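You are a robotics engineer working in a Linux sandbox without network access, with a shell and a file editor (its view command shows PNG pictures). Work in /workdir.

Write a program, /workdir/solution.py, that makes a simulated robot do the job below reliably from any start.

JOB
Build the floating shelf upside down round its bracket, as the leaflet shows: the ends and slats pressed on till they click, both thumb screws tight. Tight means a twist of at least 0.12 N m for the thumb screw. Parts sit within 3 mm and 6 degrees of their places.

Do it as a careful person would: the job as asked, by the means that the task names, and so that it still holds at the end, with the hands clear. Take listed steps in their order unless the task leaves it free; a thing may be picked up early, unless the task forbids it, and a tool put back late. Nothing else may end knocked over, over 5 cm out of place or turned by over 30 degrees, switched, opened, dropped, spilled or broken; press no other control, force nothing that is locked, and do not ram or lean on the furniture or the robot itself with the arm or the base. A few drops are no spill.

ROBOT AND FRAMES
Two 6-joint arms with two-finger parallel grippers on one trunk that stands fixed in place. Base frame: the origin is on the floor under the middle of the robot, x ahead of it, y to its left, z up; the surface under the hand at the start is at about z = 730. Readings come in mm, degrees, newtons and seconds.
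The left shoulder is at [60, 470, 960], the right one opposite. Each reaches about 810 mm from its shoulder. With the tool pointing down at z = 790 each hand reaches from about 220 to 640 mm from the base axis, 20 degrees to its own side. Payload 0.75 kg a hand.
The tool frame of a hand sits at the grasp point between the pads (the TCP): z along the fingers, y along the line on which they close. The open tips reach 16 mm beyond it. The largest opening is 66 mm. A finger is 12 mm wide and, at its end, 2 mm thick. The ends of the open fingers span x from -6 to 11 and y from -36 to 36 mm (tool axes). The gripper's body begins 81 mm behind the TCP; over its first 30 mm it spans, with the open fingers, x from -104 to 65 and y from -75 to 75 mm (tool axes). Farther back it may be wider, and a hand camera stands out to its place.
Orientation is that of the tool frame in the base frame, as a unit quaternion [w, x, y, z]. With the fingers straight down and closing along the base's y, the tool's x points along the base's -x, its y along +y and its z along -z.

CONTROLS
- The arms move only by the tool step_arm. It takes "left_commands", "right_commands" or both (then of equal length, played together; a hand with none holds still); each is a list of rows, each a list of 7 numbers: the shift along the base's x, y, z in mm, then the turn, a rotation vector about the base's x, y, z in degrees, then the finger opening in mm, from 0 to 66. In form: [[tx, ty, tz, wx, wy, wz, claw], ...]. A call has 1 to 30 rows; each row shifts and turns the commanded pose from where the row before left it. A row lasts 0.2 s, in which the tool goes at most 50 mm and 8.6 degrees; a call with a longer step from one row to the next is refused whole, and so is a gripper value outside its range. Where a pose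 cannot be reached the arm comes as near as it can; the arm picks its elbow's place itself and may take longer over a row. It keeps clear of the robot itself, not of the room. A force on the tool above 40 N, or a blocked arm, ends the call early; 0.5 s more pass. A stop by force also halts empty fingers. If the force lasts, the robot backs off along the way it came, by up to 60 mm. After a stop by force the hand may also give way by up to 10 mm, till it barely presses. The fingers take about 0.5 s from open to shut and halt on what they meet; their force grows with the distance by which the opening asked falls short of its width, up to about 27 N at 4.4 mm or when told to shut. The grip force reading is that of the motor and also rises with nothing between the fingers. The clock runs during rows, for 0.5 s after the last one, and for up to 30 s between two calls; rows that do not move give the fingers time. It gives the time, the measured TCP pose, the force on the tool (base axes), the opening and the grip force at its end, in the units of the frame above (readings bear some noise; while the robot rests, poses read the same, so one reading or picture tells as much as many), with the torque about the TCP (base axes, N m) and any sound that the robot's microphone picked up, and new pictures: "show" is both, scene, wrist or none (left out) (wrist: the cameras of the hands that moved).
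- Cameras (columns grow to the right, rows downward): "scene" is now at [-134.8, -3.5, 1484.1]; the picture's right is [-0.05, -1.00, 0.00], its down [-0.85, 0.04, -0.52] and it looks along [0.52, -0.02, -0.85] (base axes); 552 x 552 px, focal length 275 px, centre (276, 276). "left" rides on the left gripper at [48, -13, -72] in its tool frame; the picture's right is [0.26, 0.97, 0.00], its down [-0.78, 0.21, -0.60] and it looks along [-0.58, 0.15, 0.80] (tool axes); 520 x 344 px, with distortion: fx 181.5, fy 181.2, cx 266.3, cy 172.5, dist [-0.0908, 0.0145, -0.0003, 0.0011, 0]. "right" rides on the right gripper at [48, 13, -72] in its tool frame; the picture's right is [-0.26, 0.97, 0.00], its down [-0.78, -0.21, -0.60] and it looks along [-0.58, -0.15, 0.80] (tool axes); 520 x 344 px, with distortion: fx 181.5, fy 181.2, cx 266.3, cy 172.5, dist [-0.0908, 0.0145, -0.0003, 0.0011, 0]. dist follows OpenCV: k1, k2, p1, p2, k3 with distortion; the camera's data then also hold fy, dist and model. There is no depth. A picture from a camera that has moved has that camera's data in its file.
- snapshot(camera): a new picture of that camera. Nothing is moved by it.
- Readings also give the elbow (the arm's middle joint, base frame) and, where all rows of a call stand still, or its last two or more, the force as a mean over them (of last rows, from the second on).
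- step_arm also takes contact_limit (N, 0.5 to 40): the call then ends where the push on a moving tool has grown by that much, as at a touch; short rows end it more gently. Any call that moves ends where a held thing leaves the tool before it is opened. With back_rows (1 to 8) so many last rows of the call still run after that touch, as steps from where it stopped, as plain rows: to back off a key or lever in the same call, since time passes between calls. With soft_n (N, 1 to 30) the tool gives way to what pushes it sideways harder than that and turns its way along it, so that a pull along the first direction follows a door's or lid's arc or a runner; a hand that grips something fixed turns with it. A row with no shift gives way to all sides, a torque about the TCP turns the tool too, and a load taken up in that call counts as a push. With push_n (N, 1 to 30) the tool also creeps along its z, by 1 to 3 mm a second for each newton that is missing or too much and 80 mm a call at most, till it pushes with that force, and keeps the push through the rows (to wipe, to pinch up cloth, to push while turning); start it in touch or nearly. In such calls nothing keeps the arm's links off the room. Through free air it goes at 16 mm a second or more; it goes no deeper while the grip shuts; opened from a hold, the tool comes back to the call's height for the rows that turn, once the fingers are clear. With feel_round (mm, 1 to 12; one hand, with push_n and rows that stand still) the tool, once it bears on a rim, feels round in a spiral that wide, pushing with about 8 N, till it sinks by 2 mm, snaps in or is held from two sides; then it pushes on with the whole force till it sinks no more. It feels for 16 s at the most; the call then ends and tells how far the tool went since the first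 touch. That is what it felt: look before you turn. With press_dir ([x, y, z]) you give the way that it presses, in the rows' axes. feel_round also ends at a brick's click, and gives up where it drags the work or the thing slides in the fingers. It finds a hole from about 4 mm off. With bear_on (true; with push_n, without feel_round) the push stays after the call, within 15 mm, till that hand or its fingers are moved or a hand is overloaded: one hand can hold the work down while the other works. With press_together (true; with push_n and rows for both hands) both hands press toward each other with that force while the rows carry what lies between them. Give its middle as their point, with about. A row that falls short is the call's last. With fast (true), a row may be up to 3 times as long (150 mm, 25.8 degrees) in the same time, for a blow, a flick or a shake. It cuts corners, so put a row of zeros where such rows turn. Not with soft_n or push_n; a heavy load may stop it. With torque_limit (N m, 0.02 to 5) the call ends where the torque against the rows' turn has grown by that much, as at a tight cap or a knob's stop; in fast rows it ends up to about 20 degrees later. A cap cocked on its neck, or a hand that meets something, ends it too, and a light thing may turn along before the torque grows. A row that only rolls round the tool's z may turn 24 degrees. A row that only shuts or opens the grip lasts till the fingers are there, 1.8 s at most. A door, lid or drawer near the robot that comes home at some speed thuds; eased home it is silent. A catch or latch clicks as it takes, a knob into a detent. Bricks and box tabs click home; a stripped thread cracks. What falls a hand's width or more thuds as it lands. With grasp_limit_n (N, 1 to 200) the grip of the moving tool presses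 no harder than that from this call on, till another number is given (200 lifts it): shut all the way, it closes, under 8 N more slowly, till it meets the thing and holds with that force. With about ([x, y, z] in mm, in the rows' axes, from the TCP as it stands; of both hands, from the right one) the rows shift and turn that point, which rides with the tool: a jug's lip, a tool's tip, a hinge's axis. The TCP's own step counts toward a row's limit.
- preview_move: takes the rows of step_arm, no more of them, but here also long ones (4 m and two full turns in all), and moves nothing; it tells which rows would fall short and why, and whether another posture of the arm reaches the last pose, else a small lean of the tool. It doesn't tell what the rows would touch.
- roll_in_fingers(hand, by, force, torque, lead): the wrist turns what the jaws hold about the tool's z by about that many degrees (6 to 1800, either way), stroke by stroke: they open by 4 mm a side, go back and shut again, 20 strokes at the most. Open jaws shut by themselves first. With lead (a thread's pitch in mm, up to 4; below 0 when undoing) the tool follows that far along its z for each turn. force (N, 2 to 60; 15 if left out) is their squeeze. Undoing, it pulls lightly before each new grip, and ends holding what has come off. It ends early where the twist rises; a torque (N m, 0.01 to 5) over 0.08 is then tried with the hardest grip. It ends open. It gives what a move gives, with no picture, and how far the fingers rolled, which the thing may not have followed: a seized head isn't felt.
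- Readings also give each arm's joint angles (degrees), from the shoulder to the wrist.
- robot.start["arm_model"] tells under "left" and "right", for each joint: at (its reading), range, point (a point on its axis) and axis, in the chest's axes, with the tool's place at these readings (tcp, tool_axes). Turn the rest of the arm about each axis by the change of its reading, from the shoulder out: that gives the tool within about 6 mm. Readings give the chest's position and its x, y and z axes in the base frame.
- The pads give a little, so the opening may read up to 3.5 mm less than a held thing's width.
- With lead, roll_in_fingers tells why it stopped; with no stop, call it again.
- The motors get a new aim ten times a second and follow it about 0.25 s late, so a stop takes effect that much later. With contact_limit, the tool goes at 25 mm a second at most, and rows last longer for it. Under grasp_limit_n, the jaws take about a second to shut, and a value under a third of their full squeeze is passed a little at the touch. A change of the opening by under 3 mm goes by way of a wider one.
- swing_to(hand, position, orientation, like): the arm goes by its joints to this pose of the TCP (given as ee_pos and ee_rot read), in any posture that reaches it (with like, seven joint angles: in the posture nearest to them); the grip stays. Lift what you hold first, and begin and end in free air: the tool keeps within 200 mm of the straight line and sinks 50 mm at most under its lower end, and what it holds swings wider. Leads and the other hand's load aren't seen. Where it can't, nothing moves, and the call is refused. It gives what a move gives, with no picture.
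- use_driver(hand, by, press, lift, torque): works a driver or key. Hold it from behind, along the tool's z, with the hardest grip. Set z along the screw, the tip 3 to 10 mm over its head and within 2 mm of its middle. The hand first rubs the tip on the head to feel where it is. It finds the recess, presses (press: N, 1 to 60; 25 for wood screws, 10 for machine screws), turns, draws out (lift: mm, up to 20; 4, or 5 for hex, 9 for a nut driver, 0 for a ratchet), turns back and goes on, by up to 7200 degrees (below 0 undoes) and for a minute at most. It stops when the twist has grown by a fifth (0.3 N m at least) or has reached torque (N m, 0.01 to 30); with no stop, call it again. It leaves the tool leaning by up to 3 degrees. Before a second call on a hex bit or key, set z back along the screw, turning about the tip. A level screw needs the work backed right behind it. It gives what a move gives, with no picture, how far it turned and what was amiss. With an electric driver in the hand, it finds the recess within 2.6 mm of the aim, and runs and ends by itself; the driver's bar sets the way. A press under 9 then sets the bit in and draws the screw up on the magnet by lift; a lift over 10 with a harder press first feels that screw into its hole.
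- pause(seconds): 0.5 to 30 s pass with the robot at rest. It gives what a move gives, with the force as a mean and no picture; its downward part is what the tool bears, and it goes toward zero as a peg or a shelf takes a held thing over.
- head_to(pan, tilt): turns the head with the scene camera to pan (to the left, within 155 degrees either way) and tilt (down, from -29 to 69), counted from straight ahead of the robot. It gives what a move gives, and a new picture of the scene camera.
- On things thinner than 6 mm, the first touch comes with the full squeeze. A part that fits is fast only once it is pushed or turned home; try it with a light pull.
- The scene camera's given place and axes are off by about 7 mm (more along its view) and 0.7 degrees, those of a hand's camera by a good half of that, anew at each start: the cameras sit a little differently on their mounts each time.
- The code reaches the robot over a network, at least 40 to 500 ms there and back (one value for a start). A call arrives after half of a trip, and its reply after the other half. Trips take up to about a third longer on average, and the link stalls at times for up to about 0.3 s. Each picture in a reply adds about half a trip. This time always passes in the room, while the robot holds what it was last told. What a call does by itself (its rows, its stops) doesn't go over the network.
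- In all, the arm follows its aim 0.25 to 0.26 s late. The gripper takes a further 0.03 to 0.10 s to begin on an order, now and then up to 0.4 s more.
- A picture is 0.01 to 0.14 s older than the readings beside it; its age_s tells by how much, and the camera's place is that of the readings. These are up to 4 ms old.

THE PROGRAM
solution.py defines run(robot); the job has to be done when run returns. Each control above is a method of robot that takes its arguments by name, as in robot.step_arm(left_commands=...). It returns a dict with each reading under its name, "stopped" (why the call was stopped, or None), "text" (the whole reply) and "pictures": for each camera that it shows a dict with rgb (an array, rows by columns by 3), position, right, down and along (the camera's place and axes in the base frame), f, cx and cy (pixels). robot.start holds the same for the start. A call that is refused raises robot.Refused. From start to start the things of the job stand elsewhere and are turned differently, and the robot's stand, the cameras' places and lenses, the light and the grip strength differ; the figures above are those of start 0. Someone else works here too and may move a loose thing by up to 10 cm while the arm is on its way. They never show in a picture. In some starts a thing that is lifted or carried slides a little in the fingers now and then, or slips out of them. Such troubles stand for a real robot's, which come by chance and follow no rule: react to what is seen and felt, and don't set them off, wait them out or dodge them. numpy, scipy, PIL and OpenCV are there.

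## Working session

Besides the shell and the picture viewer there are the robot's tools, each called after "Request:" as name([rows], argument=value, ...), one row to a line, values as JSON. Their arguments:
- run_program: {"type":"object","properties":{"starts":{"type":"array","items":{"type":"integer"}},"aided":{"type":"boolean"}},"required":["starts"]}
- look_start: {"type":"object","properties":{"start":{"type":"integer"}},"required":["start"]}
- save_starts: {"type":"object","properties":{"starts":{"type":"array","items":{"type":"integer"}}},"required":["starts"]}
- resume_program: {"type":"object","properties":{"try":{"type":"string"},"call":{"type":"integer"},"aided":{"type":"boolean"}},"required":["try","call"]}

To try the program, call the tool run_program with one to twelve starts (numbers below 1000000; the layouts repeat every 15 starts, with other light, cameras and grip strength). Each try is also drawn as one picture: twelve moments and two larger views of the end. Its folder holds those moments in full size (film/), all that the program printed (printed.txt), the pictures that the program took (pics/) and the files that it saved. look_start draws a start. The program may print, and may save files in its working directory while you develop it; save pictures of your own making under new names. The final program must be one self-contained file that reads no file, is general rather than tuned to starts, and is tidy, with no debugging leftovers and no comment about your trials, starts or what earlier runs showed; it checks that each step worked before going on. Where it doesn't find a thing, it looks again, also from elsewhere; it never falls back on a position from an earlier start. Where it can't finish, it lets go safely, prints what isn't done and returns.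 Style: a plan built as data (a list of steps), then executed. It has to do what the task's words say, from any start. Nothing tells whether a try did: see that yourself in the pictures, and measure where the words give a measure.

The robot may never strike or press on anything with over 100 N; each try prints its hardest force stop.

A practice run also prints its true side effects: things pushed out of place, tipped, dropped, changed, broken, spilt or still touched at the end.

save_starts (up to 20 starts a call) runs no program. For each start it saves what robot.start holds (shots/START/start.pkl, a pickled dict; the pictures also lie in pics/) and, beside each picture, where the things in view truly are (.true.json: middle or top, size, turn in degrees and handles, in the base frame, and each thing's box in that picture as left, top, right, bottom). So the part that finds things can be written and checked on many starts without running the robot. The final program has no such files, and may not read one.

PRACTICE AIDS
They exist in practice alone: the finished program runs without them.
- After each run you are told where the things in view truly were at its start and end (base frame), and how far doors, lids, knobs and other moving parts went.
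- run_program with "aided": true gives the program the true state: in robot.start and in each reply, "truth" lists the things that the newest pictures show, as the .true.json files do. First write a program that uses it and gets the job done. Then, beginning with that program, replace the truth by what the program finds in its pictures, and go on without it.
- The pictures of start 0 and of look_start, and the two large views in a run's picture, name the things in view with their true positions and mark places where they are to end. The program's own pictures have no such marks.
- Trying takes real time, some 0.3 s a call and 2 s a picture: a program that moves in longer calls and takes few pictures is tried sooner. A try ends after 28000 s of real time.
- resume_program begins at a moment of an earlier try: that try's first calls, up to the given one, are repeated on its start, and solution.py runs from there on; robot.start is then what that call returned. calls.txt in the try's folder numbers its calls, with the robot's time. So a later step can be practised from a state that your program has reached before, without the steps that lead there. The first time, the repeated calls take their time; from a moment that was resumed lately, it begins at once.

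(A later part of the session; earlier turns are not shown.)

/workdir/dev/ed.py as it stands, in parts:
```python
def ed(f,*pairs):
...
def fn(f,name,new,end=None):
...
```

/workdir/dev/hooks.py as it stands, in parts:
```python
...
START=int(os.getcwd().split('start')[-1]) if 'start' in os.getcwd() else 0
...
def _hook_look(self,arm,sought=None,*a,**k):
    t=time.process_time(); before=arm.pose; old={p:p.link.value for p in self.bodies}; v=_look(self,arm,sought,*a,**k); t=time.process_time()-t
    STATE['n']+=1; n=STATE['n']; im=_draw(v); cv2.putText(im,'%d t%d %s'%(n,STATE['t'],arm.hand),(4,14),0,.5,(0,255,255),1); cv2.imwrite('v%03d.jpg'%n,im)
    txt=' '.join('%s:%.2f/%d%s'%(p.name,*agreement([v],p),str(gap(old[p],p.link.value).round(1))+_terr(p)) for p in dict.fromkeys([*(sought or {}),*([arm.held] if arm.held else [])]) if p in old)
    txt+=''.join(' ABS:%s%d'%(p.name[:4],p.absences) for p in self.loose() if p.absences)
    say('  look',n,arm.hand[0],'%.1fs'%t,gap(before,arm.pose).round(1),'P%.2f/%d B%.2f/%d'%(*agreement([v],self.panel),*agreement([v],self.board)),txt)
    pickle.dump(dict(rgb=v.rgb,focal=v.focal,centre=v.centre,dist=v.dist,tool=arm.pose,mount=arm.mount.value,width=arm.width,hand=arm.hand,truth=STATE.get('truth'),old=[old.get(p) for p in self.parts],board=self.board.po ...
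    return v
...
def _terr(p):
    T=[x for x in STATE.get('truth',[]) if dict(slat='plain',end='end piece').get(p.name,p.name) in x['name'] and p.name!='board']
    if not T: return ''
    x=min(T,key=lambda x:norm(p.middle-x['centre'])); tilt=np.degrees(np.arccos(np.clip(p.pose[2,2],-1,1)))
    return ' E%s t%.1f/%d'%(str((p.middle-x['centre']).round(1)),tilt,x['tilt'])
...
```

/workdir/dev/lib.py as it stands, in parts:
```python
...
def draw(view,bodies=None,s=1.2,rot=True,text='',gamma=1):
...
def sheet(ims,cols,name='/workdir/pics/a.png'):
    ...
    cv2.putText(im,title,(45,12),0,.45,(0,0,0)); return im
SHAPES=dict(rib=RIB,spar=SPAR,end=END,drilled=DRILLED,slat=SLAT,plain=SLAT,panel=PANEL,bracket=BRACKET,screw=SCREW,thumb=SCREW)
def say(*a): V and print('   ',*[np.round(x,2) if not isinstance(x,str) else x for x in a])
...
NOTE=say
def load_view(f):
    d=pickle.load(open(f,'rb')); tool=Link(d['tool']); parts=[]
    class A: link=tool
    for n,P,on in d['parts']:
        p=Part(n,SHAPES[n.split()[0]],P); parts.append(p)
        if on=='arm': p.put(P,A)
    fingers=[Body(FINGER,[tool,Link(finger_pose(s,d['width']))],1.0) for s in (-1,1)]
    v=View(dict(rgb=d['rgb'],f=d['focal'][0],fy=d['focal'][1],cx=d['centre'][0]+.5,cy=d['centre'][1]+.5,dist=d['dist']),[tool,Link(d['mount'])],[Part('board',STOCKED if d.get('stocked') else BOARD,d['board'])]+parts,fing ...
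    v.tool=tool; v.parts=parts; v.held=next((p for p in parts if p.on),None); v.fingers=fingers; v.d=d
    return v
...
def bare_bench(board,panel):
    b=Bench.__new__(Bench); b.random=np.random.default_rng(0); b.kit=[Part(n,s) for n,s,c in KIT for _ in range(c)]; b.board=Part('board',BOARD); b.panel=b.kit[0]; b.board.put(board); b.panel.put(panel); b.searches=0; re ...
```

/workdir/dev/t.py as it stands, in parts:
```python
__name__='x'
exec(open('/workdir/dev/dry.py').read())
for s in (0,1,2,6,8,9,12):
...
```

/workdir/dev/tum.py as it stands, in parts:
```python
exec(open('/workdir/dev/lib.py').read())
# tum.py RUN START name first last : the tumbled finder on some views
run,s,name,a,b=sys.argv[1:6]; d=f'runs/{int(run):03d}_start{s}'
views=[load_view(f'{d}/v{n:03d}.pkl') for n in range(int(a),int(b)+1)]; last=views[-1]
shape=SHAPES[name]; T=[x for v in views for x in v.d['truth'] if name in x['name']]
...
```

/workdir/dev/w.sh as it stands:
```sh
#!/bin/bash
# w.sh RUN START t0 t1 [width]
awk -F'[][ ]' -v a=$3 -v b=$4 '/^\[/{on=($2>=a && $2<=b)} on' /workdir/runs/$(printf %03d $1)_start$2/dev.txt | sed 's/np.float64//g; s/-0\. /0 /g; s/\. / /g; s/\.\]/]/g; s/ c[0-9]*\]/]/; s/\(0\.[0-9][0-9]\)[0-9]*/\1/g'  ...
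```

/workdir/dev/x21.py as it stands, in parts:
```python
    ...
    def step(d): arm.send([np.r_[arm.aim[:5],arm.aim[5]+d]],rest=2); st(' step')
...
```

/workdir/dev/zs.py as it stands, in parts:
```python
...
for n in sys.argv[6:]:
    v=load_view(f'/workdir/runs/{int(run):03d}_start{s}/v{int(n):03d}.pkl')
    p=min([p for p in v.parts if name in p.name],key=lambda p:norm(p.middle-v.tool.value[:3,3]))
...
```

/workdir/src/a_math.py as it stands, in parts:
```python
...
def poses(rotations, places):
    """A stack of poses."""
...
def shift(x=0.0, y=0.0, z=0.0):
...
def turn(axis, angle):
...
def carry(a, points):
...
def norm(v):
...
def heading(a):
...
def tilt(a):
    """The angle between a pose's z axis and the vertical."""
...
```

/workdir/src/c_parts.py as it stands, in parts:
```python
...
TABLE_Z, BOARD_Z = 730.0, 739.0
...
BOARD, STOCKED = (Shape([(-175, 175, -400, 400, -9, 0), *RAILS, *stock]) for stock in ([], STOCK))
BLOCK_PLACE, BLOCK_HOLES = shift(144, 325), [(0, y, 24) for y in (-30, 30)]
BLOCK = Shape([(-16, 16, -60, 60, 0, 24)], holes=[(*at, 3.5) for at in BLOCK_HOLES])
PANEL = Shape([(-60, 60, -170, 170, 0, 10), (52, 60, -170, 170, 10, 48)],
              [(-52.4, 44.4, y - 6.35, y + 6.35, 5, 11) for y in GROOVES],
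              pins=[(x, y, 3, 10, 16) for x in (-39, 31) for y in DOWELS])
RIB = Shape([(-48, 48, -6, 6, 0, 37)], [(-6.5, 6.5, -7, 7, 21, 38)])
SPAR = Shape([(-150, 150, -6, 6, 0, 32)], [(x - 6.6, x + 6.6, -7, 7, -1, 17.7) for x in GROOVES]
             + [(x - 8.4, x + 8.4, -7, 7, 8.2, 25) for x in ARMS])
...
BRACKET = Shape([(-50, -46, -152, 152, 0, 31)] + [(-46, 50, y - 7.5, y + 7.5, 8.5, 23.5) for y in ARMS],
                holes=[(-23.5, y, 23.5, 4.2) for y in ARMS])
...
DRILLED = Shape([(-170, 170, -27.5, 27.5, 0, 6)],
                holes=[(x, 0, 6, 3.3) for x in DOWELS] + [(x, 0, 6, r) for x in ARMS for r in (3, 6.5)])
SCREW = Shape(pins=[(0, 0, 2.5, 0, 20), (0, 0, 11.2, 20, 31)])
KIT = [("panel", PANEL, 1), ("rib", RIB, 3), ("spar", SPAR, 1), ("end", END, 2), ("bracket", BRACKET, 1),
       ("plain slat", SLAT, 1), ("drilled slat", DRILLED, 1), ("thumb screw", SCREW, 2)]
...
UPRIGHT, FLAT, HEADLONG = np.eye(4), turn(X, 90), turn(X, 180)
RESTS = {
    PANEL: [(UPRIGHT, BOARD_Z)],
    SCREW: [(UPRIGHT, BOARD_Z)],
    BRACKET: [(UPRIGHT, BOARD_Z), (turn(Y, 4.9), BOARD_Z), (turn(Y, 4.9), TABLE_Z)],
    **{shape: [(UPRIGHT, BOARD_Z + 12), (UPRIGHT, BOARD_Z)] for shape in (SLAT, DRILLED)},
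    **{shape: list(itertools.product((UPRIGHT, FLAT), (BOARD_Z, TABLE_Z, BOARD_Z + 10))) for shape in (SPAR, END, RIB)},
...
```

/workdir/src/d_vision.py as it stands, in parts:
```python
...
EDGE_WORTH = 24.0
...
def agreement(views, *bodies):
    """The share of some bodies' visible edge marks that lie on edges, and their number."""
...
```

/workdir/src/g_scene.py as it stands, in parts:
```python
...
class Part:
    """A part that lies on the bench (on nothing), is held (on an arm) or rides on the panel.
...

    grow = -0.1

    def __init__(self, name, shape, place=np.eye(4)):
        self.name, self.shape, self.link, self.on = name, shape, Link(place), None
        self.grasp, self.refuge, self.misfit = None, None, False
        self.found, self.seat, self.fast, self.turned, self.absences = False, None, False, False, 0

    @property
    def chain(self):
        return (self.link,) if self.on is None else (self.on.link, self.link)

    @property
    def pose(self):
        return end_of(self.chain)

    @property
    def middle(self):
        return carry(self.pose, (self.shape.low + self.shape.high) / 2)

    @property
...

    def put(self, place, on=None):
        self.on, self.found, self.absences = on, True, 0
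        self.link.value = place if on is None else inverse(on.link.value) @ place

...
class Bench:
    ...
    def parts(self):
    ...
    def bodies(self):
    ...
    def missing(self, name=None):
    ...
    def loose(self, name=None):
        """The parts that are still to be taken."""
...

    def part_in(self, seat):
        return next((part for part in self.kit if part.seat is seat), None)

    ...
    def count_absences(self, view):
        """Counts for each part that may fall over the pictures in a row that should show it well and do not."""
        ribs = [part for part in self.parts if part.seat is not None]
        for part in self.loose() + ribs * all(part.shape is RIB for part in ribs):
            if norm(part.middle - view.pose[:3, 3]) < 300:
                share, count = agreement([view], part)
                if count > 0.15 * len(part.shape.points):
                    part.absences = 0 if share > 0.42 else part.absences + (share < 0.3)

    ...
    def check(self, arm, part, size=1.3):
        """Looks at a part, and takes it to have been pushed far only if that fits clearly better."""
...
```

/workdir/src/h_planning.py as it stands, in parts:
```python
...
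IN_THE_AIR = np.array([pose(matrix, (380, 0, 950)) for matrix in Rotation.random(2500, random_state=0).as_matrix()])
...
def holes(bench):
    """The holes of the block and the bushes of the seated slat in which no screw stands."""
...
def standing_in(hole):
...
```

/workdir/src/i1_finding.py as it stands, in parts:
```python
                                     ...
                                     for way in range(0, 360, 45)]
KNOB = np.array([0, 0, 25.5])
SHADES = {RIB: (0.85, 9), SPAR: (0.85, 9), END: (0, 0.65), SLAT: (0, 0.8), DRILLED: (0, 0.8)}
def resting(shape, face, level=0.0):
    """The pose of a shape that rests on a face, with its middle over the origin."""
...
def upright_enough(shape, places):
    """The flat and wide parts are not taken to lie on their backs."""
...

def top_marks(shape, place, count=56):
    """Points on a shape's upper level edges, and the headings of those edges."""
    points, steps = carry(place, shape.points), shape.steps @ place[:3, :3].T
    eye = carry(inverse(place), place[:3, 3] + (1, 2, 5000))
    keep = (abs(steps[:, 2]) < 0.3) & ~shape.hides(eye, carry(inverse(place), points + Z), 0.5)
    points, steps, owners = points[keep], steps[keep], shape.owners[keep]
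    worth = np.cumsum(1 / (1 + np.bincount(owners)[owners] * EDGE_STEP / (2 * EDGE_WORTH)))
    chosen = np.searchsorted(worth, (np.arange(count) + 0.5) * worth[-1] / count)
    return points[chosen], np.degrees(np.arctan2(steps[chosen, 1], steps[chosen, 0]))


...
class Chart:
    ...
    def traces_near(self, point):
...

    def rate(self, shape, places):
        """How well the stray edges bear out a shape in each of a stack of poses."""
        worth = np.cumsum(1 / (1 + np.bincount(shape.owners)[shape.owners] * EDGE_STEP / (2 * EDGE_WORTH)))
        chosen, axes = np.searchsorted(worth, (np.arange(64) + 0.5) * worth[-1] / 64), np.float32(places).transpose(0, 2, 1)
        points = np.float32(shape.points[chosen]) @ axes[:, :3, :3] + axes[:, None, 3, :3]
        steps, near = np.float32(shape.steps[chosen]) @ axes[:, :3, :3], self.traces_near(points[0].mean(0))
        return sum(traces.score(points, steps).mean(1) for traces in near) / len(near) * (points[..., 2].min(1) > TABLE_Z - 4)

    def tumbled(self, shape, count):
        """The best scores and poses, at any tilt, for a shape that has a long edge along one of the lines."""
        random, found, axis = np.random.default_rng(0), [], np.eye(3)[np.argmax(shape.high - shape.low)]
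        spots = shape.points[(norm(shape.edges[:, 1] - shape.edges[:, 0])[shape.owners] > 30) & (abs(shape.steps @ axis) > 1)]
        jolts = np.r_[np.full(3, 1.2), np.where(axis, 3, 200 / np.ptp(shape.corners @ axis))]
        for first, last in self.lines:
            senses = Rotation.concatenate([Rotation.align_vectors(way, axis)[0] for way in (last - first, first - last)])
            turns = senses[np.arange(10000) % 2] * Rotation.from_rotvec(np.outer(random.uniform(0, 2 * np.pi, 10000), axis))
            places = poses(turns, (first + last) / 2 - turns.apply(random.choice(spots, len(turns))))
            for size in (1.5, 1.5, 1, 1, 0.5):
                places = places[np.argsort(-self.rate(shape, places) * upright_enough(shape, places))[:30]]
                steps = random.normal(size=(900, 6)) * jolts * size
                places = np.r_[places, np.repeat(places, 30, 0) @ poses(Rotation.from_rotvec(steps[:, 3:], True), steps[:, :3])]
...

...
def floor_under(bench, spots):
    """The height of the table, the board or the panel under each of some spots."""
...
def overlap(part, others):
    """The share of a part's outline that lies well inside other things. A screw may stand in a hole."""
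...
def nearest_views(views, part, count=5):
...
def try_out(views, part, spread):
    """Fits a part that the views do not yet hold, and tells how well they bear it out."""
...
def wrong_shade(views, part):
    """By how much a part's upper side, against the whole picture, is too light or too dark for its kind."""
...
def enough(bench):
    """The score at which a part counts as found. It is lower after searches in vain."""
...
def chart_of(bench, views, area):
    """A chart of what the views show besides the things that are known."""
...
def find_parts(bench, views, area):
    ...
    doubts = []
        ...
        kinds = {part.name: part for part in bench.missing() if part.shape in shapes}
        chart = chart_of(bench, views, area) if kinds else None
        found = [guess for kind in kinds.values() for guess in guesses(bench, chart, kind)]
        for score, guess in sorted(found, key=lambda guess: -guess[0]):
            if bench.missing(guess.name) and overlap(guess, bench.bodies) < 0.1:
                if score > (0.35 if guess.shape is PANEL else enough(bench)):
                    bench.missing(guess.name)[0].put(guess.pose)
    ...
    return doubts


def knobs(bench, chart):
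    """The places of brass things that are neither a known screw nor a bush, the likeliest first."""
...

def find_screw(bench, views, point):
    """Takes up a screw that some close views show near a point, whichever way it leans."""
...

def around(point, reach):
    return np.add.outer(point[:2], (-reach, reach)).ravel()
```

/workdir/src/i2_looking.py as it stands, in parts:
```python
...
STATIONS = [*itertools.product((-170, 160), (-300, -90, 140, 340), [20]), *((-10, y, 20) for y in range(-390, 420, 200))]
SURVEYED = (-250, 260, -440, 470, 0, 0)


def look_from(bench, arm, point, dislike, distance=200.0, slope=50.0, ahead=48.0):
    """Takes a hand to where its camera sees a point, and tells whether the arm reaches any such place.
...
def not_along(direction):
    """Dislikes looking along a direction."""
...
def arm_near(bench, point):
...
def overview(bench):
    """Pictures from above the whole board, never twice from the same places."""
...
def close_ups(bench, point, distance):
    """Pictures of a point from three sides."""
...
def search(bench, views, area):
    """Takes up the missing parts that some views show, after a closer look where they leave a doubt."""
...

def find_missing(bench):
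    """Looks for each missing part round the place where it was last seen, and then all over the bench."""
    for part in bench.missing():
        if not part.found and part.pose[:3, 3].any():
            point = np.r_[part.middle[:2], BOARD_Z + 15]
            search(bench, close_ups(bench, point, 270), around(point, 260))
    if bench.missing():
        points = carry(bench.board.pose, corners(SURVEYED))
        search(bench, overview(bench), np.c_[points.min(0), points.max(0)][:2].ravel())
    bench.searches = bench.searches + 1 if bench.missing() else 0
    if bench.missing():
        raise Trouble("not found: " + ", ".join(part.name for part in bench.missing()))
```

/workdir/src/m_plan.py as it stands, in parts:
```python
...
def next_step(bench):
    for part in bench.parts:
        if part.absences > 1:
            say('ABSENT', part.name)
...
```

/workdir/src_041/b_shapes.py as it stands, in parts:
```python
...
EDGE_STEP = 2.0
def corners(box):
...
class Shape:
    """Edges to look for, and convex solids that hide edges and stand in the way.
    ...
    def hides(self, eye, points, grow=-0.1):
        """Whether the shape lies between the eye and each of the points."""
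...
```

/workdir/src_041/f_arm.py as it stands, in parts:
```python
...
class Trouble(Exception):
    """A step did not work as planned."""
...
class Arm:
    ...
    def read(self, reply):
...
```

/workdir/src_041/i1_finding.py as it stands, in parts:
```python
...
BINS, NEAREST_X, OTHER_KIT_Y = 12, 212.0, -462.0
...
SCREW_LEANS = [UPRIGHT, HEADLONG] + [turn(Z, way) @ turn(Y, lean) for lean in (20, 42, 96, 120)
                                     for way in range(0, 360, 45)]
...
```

```bash
cd /workdir; cat > /tmp/e2.py <<'EOF'
exec(open('/workdir/dev/ed.py').read())
ed('g_','''        ribs = [part for part in self.parts if part.seat is not None]
        for part in self.loose() + ribs * all(part.shape is RIB for part in ribs):
''','''        for part in self.unsteady():
''','''    def part_in(self''','''    def unsteady(self):
        """The loose parts, and the ribs as long as no spar holds them."""
        seated = [part for part in self.parts if part.seat is not None]
        return self.loose() + seated * all(part.shape is RIB for part in seated)

    def part_in(self''','for each part that may fall over the','for each unsteady part the')
ed('m_','''    for part in bench.parts:
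        if part.absences > 1:''','''    for part in bench.unsteady():
        if part.absences > 1:''')
fn('i1','guesses','''
def assembly(bench):
    """The shape of the panel with all that is seated on it."""
    placed = [(PANEL, np.eye(4))] + [(part.shape, part.link.value) for part in bench.kit if part.seat is not None]
    return Shape(lines=[edge for shape, place in placed for edge in carry(place, shape.edges)],
                 hulls=[carry(place, hull) for shape, place in placed for hull in shape.hulls])


def resting_guesses(bench, chart, kind):
    """Fitted poses in which a missing part may rest on a face, as parts, each with its score."""
    shape = assembly(bench) if kind is bench.panel else kind.shape
    count, floor, matches = len(bench.missing(kind.name)), floor_under(bench, chart.grid), []
    for face, level in RESTS[kind.shape]:
        allowed = (abs(floor - level) < (13 if level > BOARD_Z + 10 else 1)) & (chart.grid[..., 0] > NEAREST_X)
        if allowed.any():
            whole_turn = face is FLAT or kind.shape in (BRACKET, PANEL)
            angles = range(0, 360 if whole_turn else 180, 2 if np.ptp(shape.corners) > 200 else 4)
            matches += chart.matches(shape, resting(shape, face, level), angles, allowed, count + 2)
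    for match, place in sorted(matches, key=lambda match: -match[0])[:2 * count + 2]:
        part = Part(kind.name, shape, place)
        if views := nearest_views(chart.views, part):
            at_rest, place, height = try_out(views, part, (2, 2)), part.pose, part.middle[2]
            free = try_out(views, part, (1, 1, 2.5, 3))
            if kind is bench.panel or free < at_rest + 0.1 or part.middle[2] < height + 4:
                part.put(place)
            score = (at_rest + free) / 2 + match - 0.4 - wrong_shade(views, part)
            NOTE('rest', kind.name, match, chart.rate(shape, part.pose[None])[0], at_rest, free, wrong_shade(views, part), score, part.middle, tilt(part.pose))
            yield score, part


def tumbled_guesses(bench, chart, kind):
    """Fitted poses at any tilt for a missing part, also with its outline the other way up."""
    shape, middle = kind.shape, (kind.shape.low + kind.shape.high) / 2
    for _, place in chart.tumbled(shape, len(bench.missing(kind.name)) + 2):
        for face in (UPRIGHT, HEADLONG):
            part = Part(kind.name, shape, place @ shift(*middle) @ face @ shift(*-middle))
            if upright_enough(shape, part.pose) and (views := nearest_views(chart.views, part)):
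                score = try_out(views, part, (1.5, 1.5, 1.5, 2)) + chart.rate(shape, part.pose[None])[0] - 0.3
                NOTE('tumb', kind.name, _, chart.rate(shape, part.pose[None])[0], score, wrong_shade(views, part), overlap(part, bench.bodies), part.middle, tilt(part.pose))
                yield score - wrong_shade(views, part), part


def guesses(bench, chart, kind):
    """Where a missing part may be. One that was lost, or sought in vain before, may have tumbled."""
    found = list(resting_guesses(bench, chart, kind))
    if kind is not bench.panel and (kind.seen_before or bench.searches):
        found += tumbled_guesses(bench, chart, kind)
    return [(score + 0.1 * (kind.shape is DRILLED), part) for score, part in found]
''')
ed('g_','''    def put(self''','''    @property
    def seen_before(self):
        return self.pose[:3, 3].any()

    def put(self''')
ed('i1','''        chart = chart_of(bench, views, area) if kinds else None
''','''        chart = chart_of(bench, views, area.clip(*surveyed_area(bench).reshape(2, 2).T.repeat(2, 1))) if kinds else None
''','''guess.shape is PANEL else''','''guess.name == "panel" else''','''def around(point''','''def surveyed_area(bench):
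    points = carry(bench.board.pose, corners(SURVEYED))
    return np.c_[points.min(0), points.max(0)][:2].ravel()


def around(point''','''KNOB = np''','''SURVEYED = (-250, 260, -440, 470, 0, 0)
KNOB = np''')
ed('i2','SURVEYED = (-250, 260, -440, 470, 0, 0)\n','')
fn('i1','find_screw','''
def leaning_screws(bench, views, knob):
    """Fitted poses for a screw with its knob at a place, as parts, each with its score."""
    trials = [Part("thumb screw", SCREW, shift(*knob) @ lean @ shift(*-KNOB)) for lean in SCREW_LEANS]
    trials = [trial for trial in trials if carry(trial.pose, SCREW.corners)[:, 2].min() > TABLE_Z - 8]
    trials.sort(key=lambda trial: overlap(trial, bench.bodies) - try_out(views, trial, (2, 8, 2.5, 8)))
    return [(try_out(views, trial, (1, 4, 1.5, 4)) - overlap(trial, bench.bodies), trial) for trial in trials[:4]]


def find_screw(bench, views, point):
    """Takes up a screw that some close views show near a point. A bush is of brass too, but no screw."""
    for knob in knobs(bench, chart_of(bench, views, around(point, 60)))[:1]:
        hole = next((hole for hole in holes(bench) if norm(standing_in(hole)[:2, 3] - knob[:2]) < 10), None)
        found = [] if hole and hole.base is bench.panel else leaning_screws(bench, views, knob)
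        if hole:
            trial = Part("thumb screw", SCREW)
            trial.put(standing_in(hole), hole.base)
            found.append((try_out(views, trial, (1.5, 0, 2.5 if hole.base is bench.panel else 1)) + 0.06, trial))
        say('screw', knob, [(round(score, 2), int(tilt(trial.pose)), trial.on and trial.on.name) for score, trial in found])
        score, trial = max(found, key=lambda guess: guess[0], default=(0, None))
        if score > enough(bench):
            bench.missing("thumb screw")[0].put(trial.pose, trial.on)
''')
fn('i2','find_missing','''
def find_missing(bench):
    """Looks for each missing part round the place where it was last seen, and then all over the bench."""
    arm = arm_near(bench, bench.panel.middle)
    if bench.panel.found and bench.target is not None and look_from(bench, arm, bench.panel.middle, not_along(Y), 260, 60, 27):
        bench.check(arm, bench.panel, 3)
    for part in bench.missing():
        if not part.found and part.seen_before:
            point = np.r_[part.middle[:2], BOARD_Z + 15]
            search(bench, close_ups(bench, point, 270), around(point, 260))
    if bench.missing():
        search(bench, overview(bench), surveyed_area(bench))
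    bench.searches = bench.searches + 1 if bench.missing() else 0
    if bench.missing():
        raise Trouble("not found: " + ", ".join(part.name for part in bench.missing()))
''')
ed('/workdir/dev/lib.py',"SHAPES=dict(rib=RIB,","SHAPES=dict(block=BLOCK,rib=RIB,",
"[Part('board',STOCKED if d.get('stocked') else BOARD,d['board'])]+parts,fingers)","[Part('board',STOCKED if d.get('stocked') else BOARD,d['board']),Part('block',BLOCK,d.get('block',d['board']@BLOCK_PLACE))]+parts,fingers)",
"b.board.put(board); b.panel.put(panel);","b.board.put(board); b.block=Part('block',BLOCK); b.block.put(board@BLOCK_PLACE); b.panel.put(panel);")
ed('/workdir/dev/dry.py',"    global TILTWAY\n","    b.block.put(b.board.pose@BLOCK_PLACE)\n    global TILTWAY\n","            else: step.act(b,step)\n","            else: step.act(b,step)\n")
ed('/workdir/dev/st.py',"    b.board.put(D['board'])\n","    b.board.put(D['board']); b.block.put(D.get('block',D['board']@BLOCK_PLACE))\n")
ed('/workdir/dev/hooks.py',"board=self.board.pose,","board=self.board.pose,block=self.block.pose,","'arm' if isinstance(p.on,Arm) else p.on and 'panel')","'arm' if isinstance(p.on,Arm) else p.on and p.on.name)","and p.name!='board']","and p.name not in('board','block')]","for p in self.loose() if p.absences","for p in self.unsteady() if p.absences")
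EOF
python /tmp/e2.py; cat > dev/tum2.py <<'EOF'
exec(open('/workdir/dev/lib.py').read())
# tum2.py RUN START first last name [-f] : all guesses for a lost part
def test(run,s,a,b,name,forget,show=True):
    global V
    d=f'/workdir/runs/{int(run):03d}_start{s}'
    views=[load_view(f'{d}/v{n:03d}.pkl') for n in range(int(a),int(b)+1)]; last=views[-1]
    bench=bare_bench(last.d['board'],last.parts[0].pose); gone=None
    full=[n for n,_,_ in KIT if name in n][0]
    for p in last.parts[1:]:
        if p.name==full and forget and gone is None: gone=p; continue
        bench.missing(p.name)[0].put(p.pose)
    if not bench.missing(full): bench.kit.append(Part(full,SHAPES[name]))
    kind=bench.missing(full)[0]; kind.link.value=shift(400,0,750)
    T={(tuple(x['centre']),x['yaw'],x['tilt']) for v in views for x in v.d['truth'] if name in x['name']}
    t=time.process_time(); chart=chart_of(bench,views,surveyed_area(bench)); G=[(sc,p,k) for k,f in (('rest',resting_guesses),('tumb',tumbled_guesses)) for sc,p in f(bench,chart,kind)]
    G=sorted([g for g in G if overlap(g[1],bench.bodies)<0.1],key=lambda g:-g[0])
    print(run,s,a,name,'%.0fs'%(time.process_time()-t),'truth',T if len(T)<2 else '', 'gone',gone and gone.middle.round())
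    print('    ',*['%s %.2f %s t%d;'%(k,sc,p.middle.round().astype(int).tolist(),tilt(p.pose)) for sc,p,k in G[:4]],flush=True)
    if show and G:
        p=G[0][1]
        for v in views: v.bodies.append(p)
        sheet([draw(v,[p],1.0) for v in nearest_views(views,p,6)],3)
if __name__=='__main__': test(*sys.argv[1:6],'-f' in sys.argv)
EOF
export OMP_NUM_THREADS=1 OPENBLAS_NUM_THREADS=1; python dev/tum2.py 41 36 157 159 plain -v; python dev/tum2.py 41 39 129 131 plain -v; python dev/tum2.py 41 43 75 77 spar -v -f
```

```text
    rest plain slat 0.18 0.03 0.2 0.18 0.0 -0.03 [ 549.61 -179.83  754.  ] 0.0
    rest plain slat 0.17 0.05 0.15 0.18 0.0 -0.06 [ 490.63 -276.21  742.  ] 0.0
    rest plain slat 0.17 0.04 0.23 0.26 0.54 -0.52 [ 325.8  -136.66  754.  ] 0.0
    rest plain slat 0.17 0.03 0.23 0.21 0.0 -0.02 [ 538.14 -182.7   754.  ] 0.0
    tumb plain slat 0.23 0.2 0.56 0.0 0.0 [ 533.21 -151.22  788.88] 3.87
    tumb plain slat 0.16 0.15 0.27 0.0 0.0 [ 730.3  -164.45  763.98] 97.57
    tumb plain slat 0.16 0.13 0.2 0.0 0.0 [ 730.81 -164.47  763.36] 82.38
    tumb plain slat 0.15 0.13 0.36 0.0 0.0 [ 755.4  -159.69  768.62] 48.98
41 36 157 plain 10s truth {((525.0, -159.0, 789.0), -73.0, 4)} gone None
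     tumb 0.56 [533, -151, 789] t3; tumb 0.36 [755, -160, 769] t48; tumb 0.27 [730, -164, 764] t97; tumb 0.20 [731, -164, 763] t82;
    rest plain slat 0.17 0.06 0.22 0.32 0.0 0.04 [ 418.59 -152.19  754.  ] 0.0
    rest plain slat 0.16 0.09 0.25 0.27 0.0 0.02 [ 429.36 -124.63  754.  ] 0.0
    rest plain slat 0.16 0.07 0.28 0.36 0.0 0.09 [ 426.65 -140.16  754.  ] 0.0
    rest plain slat 0.13 0.06 0.15 0.16 0.0 -0.11 [385.88 -52.66 742.  ] 0.0
    tumb plain slat 0.31 0.29 0.81 0.0 0.0 [ 430.66 -140.06  789.34] 8.17
    tumb plain slat 0.3 0.29 0.82 0.0 0.0 [ 430.68 -140.06  789.27] 8.48
    tumb plain slat 0.21 0.19 0.25 0.0 0.0 [506.24 -76.46 856.25] 41.58
41 39 129 plain 10s truth {((476.0, -67.0, 784.0), -90.0, 0)} gone None
     tumb 0.82 [431, -140, 789] t8; tumb 0.81 [431, -140, 789] t8; tumb 0.25 [506, -76, 856] t41; rest 0.09 [427, -140, 754] t0;
    rest spar 0.36 0.13 0.39 0.47 0.0 0.39 [ 450.41 -341.74  755.  ] 0.0
    rest spar 0.28 0.12 0.37 0.41 0.0 0.26 [ 434.39 -327.53  755.  ] 0.0
    rest spar 0.27 0.06 0.18 0.19 0.0 0.06 [ 688.11 -167.05  746.  ] 0.0
    rest spar 0.26 0.13 0.4 0.38 0.0 0.25 [ 472.09 -368.24  755.  ] 0.0
    tumb spar 0.25 0.26 0.54 0.0 0.0 [ 452.71 -339.06  789.12] 17.75
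    tumb spar 0.25 0.19 0.3 0.0 0.0 [ 452.33 -338.79  787.32] 163.87
    tumb spar 0.25 0.24 0.48 0.0 0.0 [ 435.66 -327.62  771.7 ] 162.49
    tumb spar 0.25 0.19 0.41 0.0 0.0 [ 435.83 -328.02  771.29] 17.81
    tumb spar 0.23 0.22 0.41 0.0 0.1 [ 409.19 -303.12  761.19] 162.37
    tumb spar 0.23 0.0 0.2 0.0 0.1 [ 409.48 -303.3   762.33] 19.05
41 43 75 spar 9s truth {((464.0, -344.0, 772.0), 135.0, 7)} gone None
     tumb 0.54 [453, -339, 789] t17; tumb 0.48 [436, -328, 772] t162; tumb 0.41 [436, -328, 771] t17; tumb 0.41 [409, -303, 761] t162;
```

View /workdir/pics/a.png

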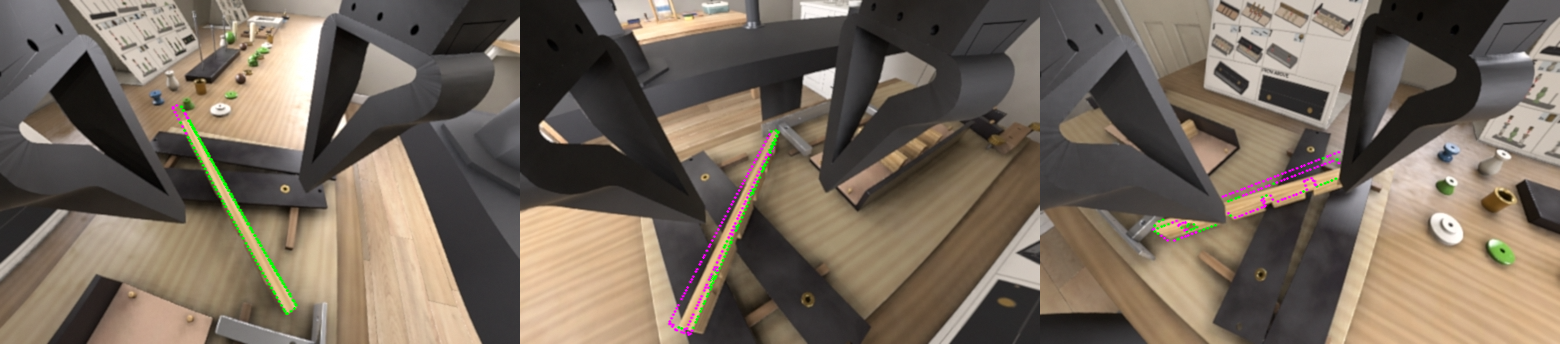

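```bash
cd /workdir; dev/w.sh 41 43 440 560 170 | grep -v bear | head -50
```

```text
[440]  look 79 r 0.1s [-0.4 -0.2 0.2 -0.1 0 -0.1] P0.74/75 B0.51/243  ABS:plai1
[444]  look 80 r 0.1s [-0.2 -0.1 -0.1 0.1 0.1 -0] P0.69/40 B0.48/233  ABS:plai1
[453]  look 81 r 0.1s [0.6 -0.1 -0.2 -0.2 0.1 -0.1] P0.78/129 B0.53/201  ABS:plai1
[457]  look 82 r 0.1s [-0.2 0.3 0.6 -0.1 0 -0.1] P0.66/65 B0.56/220  ABS:plai1
[461]  look 83 r 0.2s [-0.2 -0.3 -0.3 0.1 0.1 0.1] P0.77/98 B0.51/198  ABS:plai1
[471]  look 84 r 0.1s [0.3 0 -0.4 0 0.1 -0.2] P0.00/0 B0.51/172  ABS:plai1
[475]  look 85 r 0.1s [-0.4 0.5 0.2 -0.1 0 -0.1] P0.64/86 B0.49/229 
[480]  look 86 r 0.2s [-0.2 0.1 0 0 0.1 -0] P0.74/45 B0.53/220 
[487]  look 87 r 0.1s [0.1 -0.1 0.1 0 0.1 0] P0.79/103 B0.30/72 
[489]  look 88 r 0.1s [-0.1 -0.1 -0.1 0 0 0] P0.00/0 B0.51/144 
[491]  look 89 r 0.2s [-0.3 0 -0.3 -0.1 0 -0.1] P0.71/292 B0.51/198 
[493]  look 90 r 0.2s [-0.5 0.2 0.4 0 0 -0] P0.88/35 B0.55/359 
[496]  look 91 r 0.1s [-0.2 0.5 -0.2 0.1 0 0] P0.71/128 B0.61/333 
[498]  look 92 r 0.2s [0.2 0.2 0.1 0.2 0 -0.1] P0.70/359 B0.65/274 
[500]  look 93 r 0.1s [-0.3 0.1 -0.3 0 -0.1 0.1] P0.88/81 B0.50/162 
[506]  look 94 l 0.1s [0 0.1 0.4 -0.1 0 0.1] P0.85/156 B0.28/110 
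[508]  look 95 l 0.2s [-0.1 -0.1 0 0 0 0] P0.86/49 B0.55/320 
[511]  look 96 l 0.2s [-0.4 0.4 0.8 0.1 -0.1 -0] P0.72/143 B0.61/378 
[513]  look 97 l 0.2s [0.1 0.1 -0.5 0 0 0.1] P0.74/388 B0.48/137 
[516]  look 98 l 0.2s [0 0.1 0.2 -0.1 0 -0] P0.74/260 B0.47/192 
[518]  look 99 l 0.1s [-0.2 0.1 -0.2 0 -0.1 -0.1] P0.00/0 B0.37/176 
[529]  look 100 r 0.1s [0.2 -0.1 -0.2 -0.1 0 -0] P0.49/20 B0.48/207 
[533]  look 101 r 0.2s [-0.2 -0.1 0.5 0 0 0.1] P0.65/38 B0.52/221 
[537]  look 102 r 0.1s [-0.2 0.1 -0.2 0 0.2 0.2] P0.81/46 B0.57/219 
[548]  look 103 l 0.2s [0.5 -0.2 0.2 -0.1 0.1 0.1] P0.73/176 B0.66/214 
[553]  look 104 l 0.2s [-0.2 -0.4 0.2 0.2 0 0.2] P0.79/100 B0.38/172 
[557]  look 105 l 0.1s [-0.1 -0.8 0.3 0 0 0] P0.79/76 B0.96/65 
[557] TROUBLE find the parts not found: spar 
```

```bash
cd /workdir; cat > /tmp/t1.py <<'EOF'
__name__='x'
exec(open('/workdir/dev/tum2.py').read())
d='/workdir/runs/041_start43'
views=[load_view(f'{d}/v{n:03d}.pkl') for n in range(75,78)]; last=views[-1]
bench=bare_bench(last.d['board'],last.parts[0].pose)
for p in last.parts[1:]: bench.missing(p.name)[0].put(p.pose)
print([ (p.name,p.middle.round()) for p in last.parts]); print([(x['name'],x['centre']) for v in views for x in v.d['truth'] if 'slat' in x['name']])
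chart=chart_of(bench,views,surveyed_area(bench))
for l in chart.lines: print(l.round().tolist())
mid=(SPAR.low+SPAR.high)/2
for t in (7,-7):
  p=Part('spar',SPAR,shift(452,-338,772)@turn(Z,135)@turn(Y,t)@shift(*-mid))
  for sp in ((8,2,3,2),(2,1,2,2)):
    print(t,try_out(views,p,sp),chart.rate(SPAR,p.pose[None]),p.middle,heading(p.pose),tilt(p.pose))
  vs=[copy.copy(v) for v in views]
  for v in vs: v.bodies=v.bodies+[p]
  print([agreement([v],p) for v in vs])
EOF
export OMP_NUM_THREADS=1 OPENBLAS_NUM_THREADS=1; python /tmp/t1.py
```

```text
[('panel', array([483., -38., 763.])), ('rib', array([478., -98., 762.])), ('rib', array([479., -38., 762.])), ('rib', array([479.,  22., 762.])), ('end', array([535., 212., 757.])), ('end', array([515., 292., 757.])), ('bracket', array([362., -95., 754.])), ('plain slat', array([ 467., -436.,  754.])), ('drilled slat', array([ 482., -361.,  754.])), ('thumb screw', array([597., 152., 754.])), ('thumb screw', array([627., 303., 754.]))]
[('plain slat', [477.0, -444.0, 754.0]), ('drilled slat', [492.0, -366.0, 754.0]), ('plain slat', [477.0, -444.0, 754.0]), ('drilled slat', [492.0, -366.0, 754.0]), ('plain slat', [477.0, -444.0, 754.0]), ('drilled slat', [492.0, -366.0, 754.0])]
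[[496.0, -498.0, 733.0], [385.0, -496.0, 736.0]]
[[696.0, -157.0, 754.0], [693.0, -252.0, 754.0]]
[[687.0, -177.0, 760.0], [683.0, -265.0, 760.0]]
[[502.0, -466.0, 754.0], [412.0, -470.0, 757.0]]
[[525.0, -402.0, 799.0], [425.0, -302.0, 781.0]]
[[703.0, -177.0, 748.0], [700.0, -238.0, 748.0]]
[[681.0, -253.0, 763.0], [686.0, -183.0, 760.0]]
[[696.0, -262.0, 733.0], [695.0, -181.0, 736.0]]
[[508.0, -402.0, 796.0], [471.0, -368.0, 790.0]]
[[636.0, -251.0, 775.0], [633.0, -172.0, 781.0]]
[[632.0, -184.0, 787.0], [634.0, -309.0, 778.0]]
[[637.0, -255.0, 763.0], [638.0, -163.0, 766.0]]
[[421.0, -491.0, 760.0], [462.0, -479.0, 808.0]]
[[596.0, -138.0, 811.0], [589.0, -259.0, 814.0]]
[[444.0, -343.0, 778.0], [413.0, -313.0, 772.0]]
[[503.0, -410.0, 757.0], [526.0, -436.0, 754.0]]
7 0.6768157903486145 [0.18] [ 453.12 -339.33  771.9 ] 135.4658126728391 6.637005757383491
7 0.6739320907668155 [0.18] [ 453.14 -339.34  771.93] 135.46749211026014 6.653560984218425
[(np.float64(0.5774154955016461), 196), (np.float64(0.8091237117885046), 142), (np.float64(0.6786938214645577), 210)]
-7 0.5452239437727263 [0.17] [ 451.9  -341.13  773.33] 133.95010118819837 9.018236399941337
-7 0.5516339089283564 [0.17] [ 451.78 -341.1   772.3 ] 134.27197241298848 9.044716915170431
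[(np.float64(0.897775983468286), 178), (np.float64(0.34261009357634775), 120), (np.float64(0.4120595304576493), 176)]
```

```bash
cd /workdir; cat > /tmp/e3.py <<'EOF'
exec(open('/workdir/dev/ed.py').read())
fn('i1','rate','''
    def rate(self, shape, places):
        """How well the stray edges bear out a shape in each of a stack of poses."""
        (points, steps, seen), axes = probes(shape), np.float32(places).transpose(0, 2, 1)
        points, steps, scores = points @ axes[:, :3, :3] + axes[:, None, 3, :3], steps @ axes[:, :3, :3], []
        for traces in self.traces_near(points[0].mean(0)):
            ways = np.einsum("nij,nj->ni", axes[:, :3, :3], np.float32(traces.eye) - axes[:, 3, :3])
            shown = seen[(ways @ DIRECTIONS.T).argmax(1)]
            scores.append((traces.score(points, steps) * shown).sum(1) / (shown.sum(1) + 4))
        return (np.mean(scores, 0) - 0.3 * np.std(scores, 0)) * (points[..., 2].min(1) > TABLE_Z - 4)
''')
ed('i1','''def top_marks(''','''def evenly(owners, count):
    """Picks some of the points on a shape's edges, a long edge counting for little more than a short one."""
    worth = np.cumsum(1 / (1 + np.bincount(owners)[owners] * EDGE_STEP / (2 * EDGE_WORTH)))
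    return np.searchsorted(worth, (np.arange(count) + 0.5) * worth[-1] / count)


@functools.cache
def probes(shape):
    """Points on a shape's edges, the steps along those edges, and which are seen from each direction."""
    chosen = evenly(shape.owners, 80)
    seen = [~shape.hides(3000 * way, shape.points[chosen]) for way in DIRECTIONS]
    return np.float32(shape.points[chosen]), np.float32(shape.steps[chosen]), np.array(seen)


def top_marks(''','''    points, steps, owners = points[keep], steps[keep], shape.owners[keep]
    worth = np.cumsum(1 / (1 + np.bincount(owners)[owners] * EDGE_STEP / (2 * EDGE_WORTH)))
    chosen = np.searchsorted(worth, (np.arange(count) + 0.5) * worth[-1] / count)
''','''    chosen = np.flatnonzero(keep)[evenly(shape.owners[keep], count)]
''','KNOB = np','DIRECTIONS = np.float32(IN_THE_AIR[:300, :3, 2])\nKNOB = np',
'np.r_[np.full(3, 1.2), np.where(axis','np.r_[np.where(axis, 4, 1.2), np.where(axis',
'''                score = try_out(views, part, (1.5, 1.5, 1.5, 2)) + chart.rate(shape, part.pose[None])[0] - 0.3
''','''                try_out(views, part, (3, 1.5, 3, 2))
                score = try_out(views, part, (1, 1, 1, 1)) + 0.5 * chart.rate(shape, part.pose[None])[0] - 0.22
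''')
EOF
python /tmp/e3.py; export OMP_NUM_THREADS=1 OPENBLAS_NUM_THREADS=1; (python dev/tum2.py 41 36 157 159 plain ; python dev/tum2.py 41 39 129 131 plain) & python dev/tum2.py 41 43 75 77 spar -v -f; wait; for s in 32 35 36 37 38 39 40 41 42 43 44 46; do echo -n "$s: "; grep -B400 -m1 ' found ' runs/041_start$s/dev.txt | grep ' look ' | tail -1 | awk '{print $4}'; done | tr '\n' ' '
```

```text
41 36 157 plain 9s truth {((525.0, -159.0, 789.0), -73.0, 4)} gone None
     tumb 0.53 [533, -152, 789] t4; tumb 0.39 [756, -160, 768] t47; tumb 0.38 [736, -174, 760] t98; tumb 0.27 [736, -174, 760] t81;
    rest spar 0.36 0.12 0.39 0.47 0.0 0.39 [ 450.41 -341.74  755.  ] 0.0
    rest spar 0.28 0.15 0.37 0.41 0.0 0.26 [ 434.39 -327.53  755.  ] 0.0
    rest spar 0.27 0.04 0.18 0.19 0.0 0.06 [ 688.11 -167.05  746.  ] 0.0
    rest spar 0.26 0.15 0.4 0.38 0.0 0.25 [ 472.09 -368.24  755.  ] 0.0
    tumb spar 0.31 0.3 0.58 0.0 0.0 [ 453.12 -339.33  771.92] 6.65
    tumb spar 0.31 0.21 0.43 0.0 0.0 [ 453.19 -339.44  771.73] 173.51
    tumb spar 0.3 0.3 0.58 0.0 0.0 [ 453.13 -339.32  771.92] 6.66
    tumb spar 0.3 0.21 0.43 0.0 0.0 [ 453.18 -339.32  771.75] 173.53
    tumb spar 0.25 0.24 0.49 0.0 0.0 [ 453.14 -341.23  783.69] 16.44
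    tumb spar 0.25 0.17 0.36 0.0 0.0 [ 450.67 -341.58  776.94] 162.21
41 43 75 spar 12s truth {((464.0, -344.0, 772.0), 135.0, 7)} gone None
     tumb 0.58 [453, -339, 772] t6; tumb 0.58 [453, -339, 772] t6; tumb 0.49 [453, -341, 784] t16; tumb 0.43 [453, -339, 772] t173;
41 39 129 plain 8s truth {((476.0, -67.0, 784.0), -90.0, 0)} gone None
     tumb 0.77 [431, -140, 789] t7; tumb 0.75 [431, -140, 789] t8; tumb 0.24 [508, -80, 862] t45; rest 0.09 [427, -140, 754] t0;
32: 19 35: 19 36: 19 37: 19 38: 19 39: 19 40: 19 41: 19 42: 19 43: 25 44: 19 46: 19 
```

```bash
cd /workdir; cat > /tmp/t2.py <<'EOF'
__name__='x'
exec(open('/workdir/dev/tum2.py').read())
for s in sys.argv[1:]:
    for name in ('rib','end','spar','plain','bracket'):
        test(41,s,7,20,name,True,False)
EOF
export OMP_NUM_THREADS=1 OPENBLAS_NUM_THREADS=1; timeout 550 python /tmp/t2.py 32 37 42 > /tmp/o1 & timeout 550 python /tmp/t2.py 35 39 46 > /tmp/o2; wait; cat /tmp/o1 /tmp/o2 | sed 's/truth.*gone//' | paste - - | cut -c1-230
```

```text
41 32 7 rib 16s  [362. 278. 758.]	     rest 0.69 [362, 279, 758] t0; rest 0.55 [366, 326, 758] t0; tumb 0.50 [731, -143, 746] t125; tumb 0.50 [730, -141, 746] t125;
41 32 7 end 15s  [509. 293. 757.]	     rest 0.77 [508, 293, 757] t0; rest -0.06 [274, 374, 737] t89; rest -0.21 [262, -105, 737] t89; rest -0.23 [261, -122, 737] t89;
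41 32 7 spar 16s  [434. 229. 755.]	     rest 0.76 [434, 229, 755] t0; tumb 0.45 [734, -155, 745] t51; rest 0.44 [244, -91, 746] t0; tumb 0.43 [737, -160, 744] t51;
41 32 7 plain 13s  [ 457. -329.  754.]	     rest 0.87 [457, -329, 754] t0; tumb 0.68 [456, -329, 755] t1; tumb 0.68 [456, -329, 755] t1; tumb 0.67 [456, -329, 755] t1;
41 32 7 bracket 18s  [361.   9. 754.]	     rest 0.76 [361, 9, 754] t0; rest 0.65 [360, 9, 751] t4; rest 0.39 [366, 228, 754] t0; rest 0.32 [365, 228, 751] t4;
41 37 7 rib 18s  [406. 287. 758.]	     rest 0.54 [406, 287, 758] t0; tumb 0.46 [734, 61, 761] t124; tumb 0.37 [733, 60, 761] t56; tumb 0.27 [700, 101, 750] t134;
41 37 7 end 14s  [548. 168. 757.]	     rest 0.67 [549, 168, 757] t0; tumb 0.49 [733, 54, 759] t123; tumb 0.48 [733, 54, 759] t122; tumb 0.31 [729, 54, 762] t56;
41 37 7 spar 16s  [475. 123. 755.]	     rest 0.71 [475, 123, 755] t0; tumb 0.50 [689, -14, 751] t41; rest 0.40 [523, 123, 755] t0; tumb 0.39 [688, 1, 753] t45;
41 37 7 plain 15s  [ 471. -430.  754.]	     rest 0.87 [471, -430, 754] t0; tumb 0.66 [471, -430, 753] t0; tumb 0.66 [471, -430, 753] t0; rest 0.46 [421, -430, 754] t0;
41 37 7 bracket 17s  [374. -61. 754.]	     rest 0.59 [373, -61, 754] t0; rest 0.53 [374, -61, 751] t4; rest 0.22 [375, -46, 751] t4; tumb 0.21 [678, -118, 796] t59;
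41 42 7 rib 16s  [356. 211. 758.]	     rest 0.59 [356, 210, 758] t0; tumb 0.56 [673, -38, 746] t136; rest 0.47 [365, 306, 758] t0; tumb 0.40 [686, 142, 758] t137;
41 42 7 end 14s  [502. 222. 757.]	     rest 0.59 [502, 223, 757] t0; tumb 0.51 [727, 144, 761] t124; tumb 0.45 [723, 130, 758] t125; tumb 0.35 [722, 142, 764] t55;
41 42 7 spar 15s  [460. 155. 755.]	     rest 0.57 [460, 156, 755] t0; tumb 0.56 [681, 64, 752] t42; tumb 0.51 [680, 35, 749] t43; tumb 0.45 [685, 94, 752] t44;
41 42 7 plain 15s  [ 454. -397.  754.]	     rest 0.90 [455, -397, 754] t0; tumb 0.72 [455, -397, 753] t1; tumb 0.72 [455, -397, 753] t0; tumb 0.71 [455, -397, 753] t0;
41 42 7 bracket 18s  [355. -58. 754.]	     rest 0.65 [355, -58, 754] t0; rest 0.58 [355, -59, 751] t4; rest 0.25 [360, 159, 751] t4; rest 0.25 [355, 161, 754] t0;
41 35 7 rib 16s  [272.  66. 736.]	     rest 0.65 [276, 65, 736] t89; rest 0.54 [469, 32, 758] t0; tumb 0.47 [698, 13, 744] t139; tumb 0.40 [698, 13, 744] t40;
41 35 7 end 14s  [516. 275. 757.]	     rest 0.62 [516, 275, 757] t0; tumb 0.22 [692, 6, 747] t131; tumb 0.19 [692, -4, 747] t131; tumb 0.17 [692, -1, 747] t131;
41 35 7 spar 14s  [475. 206. 755.]	     rest 0.64 [475, 206, 755] t0; tumb 0.41 [695, 31, 745] t46; rest 0.35 [446, 206, 755] t0; tumb 0.30 [694, 36, 750] t139;
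41 35 7 plain 12s  [ 460. -346.  754.]	     rest 0.83 [460, -346, 754] t0; tumb 0.65 [460, -346, 753] t1; tumb 0.64 [460, -346, 753] t1; tumb 0.64 [460, -346, 753] t1;
41 35 7 bracket 15s  [367.  -5. 754.]	     rest 0.65 [367, -5, 754] t0; rest 0.61 [366, -7, 751] t4; rest 0.19 [367, 10, 754] t0; rest 0.19 [336, -5, 754] t0;
41 39 7 rib 17s  [308.  84. 758.]	     rest 0.72 [308, 84, 758] t0; tumb 0.43 [659, -30, 751] t148; tumb 0.43 [658, -34, 752] t149; tumb 0.40 [670, -246, 744] t134;
41 39 7 end 16s  [ 412. -145.  757.]	     rest 0.82 [412, -145, 757] t0; tumb 0.37 [691, 31, 762] t116; tumb 0.20 [686, 31, 764] t63; rest 0.12 [222, 260, 737] t89;
41 39 7 spar 14s  [422. 113. 755.]	     rest 0.64 [422, 113, 755] t0; rest 0.42 [390, 113, 755] t0; tumb 0.41 [655, -94, 752] t44; rest 0.41 [434, 113, 755] t0;
41 39 7 plain 14s  [ 423. -440.  754.]	     rest 0.93 [423, -440, 754] t0; tumb 0.74 [423, -440, 755] t1; tumb 0.74 [423, -440, 755] t1; tumb 0.74 [423, -440, 755] t1;
41 39 7 bracket 20s  [ 320. -101.  754.]	     rest 0.80 [320, -101, 754] t0; rest 0.68 [319, -102, 751] t4; rest 0.34 [321, 119, 754] t0; rest 0.32 [320, -87, 754] t0;
41 46 7 rib 15s  [408. 115. 758.]	     rest 0.62 [408, 115, 758] t0; rest 0.43 [316, 365, 758] t0; tumb 0.34 [631, 47, 753] t124; tumb 0.29 [632, -34, 746] t45;
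41 46 7 end 14s  [311. 327. 757.]	     rest 0.75 [310, 327, 757] t0; tumb 0.30 [663, 36, 753] t141; tumb 0.29 [665, 36, 756] t41; tumb 0.29 [310, 365, 757] t178;
41 46 7 spar 16s  [418. 263. 755.]	     rest 0.71 [418, 263, 755] t0; rest 0.40 [404, 263, 755] t0; tumb 0.39 [639, 97, 751] t50; rest 0.37 [449, 263, 755] t0;
41 46 7 plain 12s  [ 420. -291.  754.]	     rest 0.84 [420, -291, 754] t0; tumb 0.63 [420, -291, 753] t1; tumb 0.63 [420, -291, 753] t1; rest 0.47 [421, -291, 753] t1;
41 46 7 bracket 17s  [316.  48. 754.]	     rest 0.82 [316, 47, 754] t0; rest 0.66 [316, 47, 755] t0; rest 0.40 [317, 267, 754] t0; rest 0.31 [317, 267, 751] t4;
```

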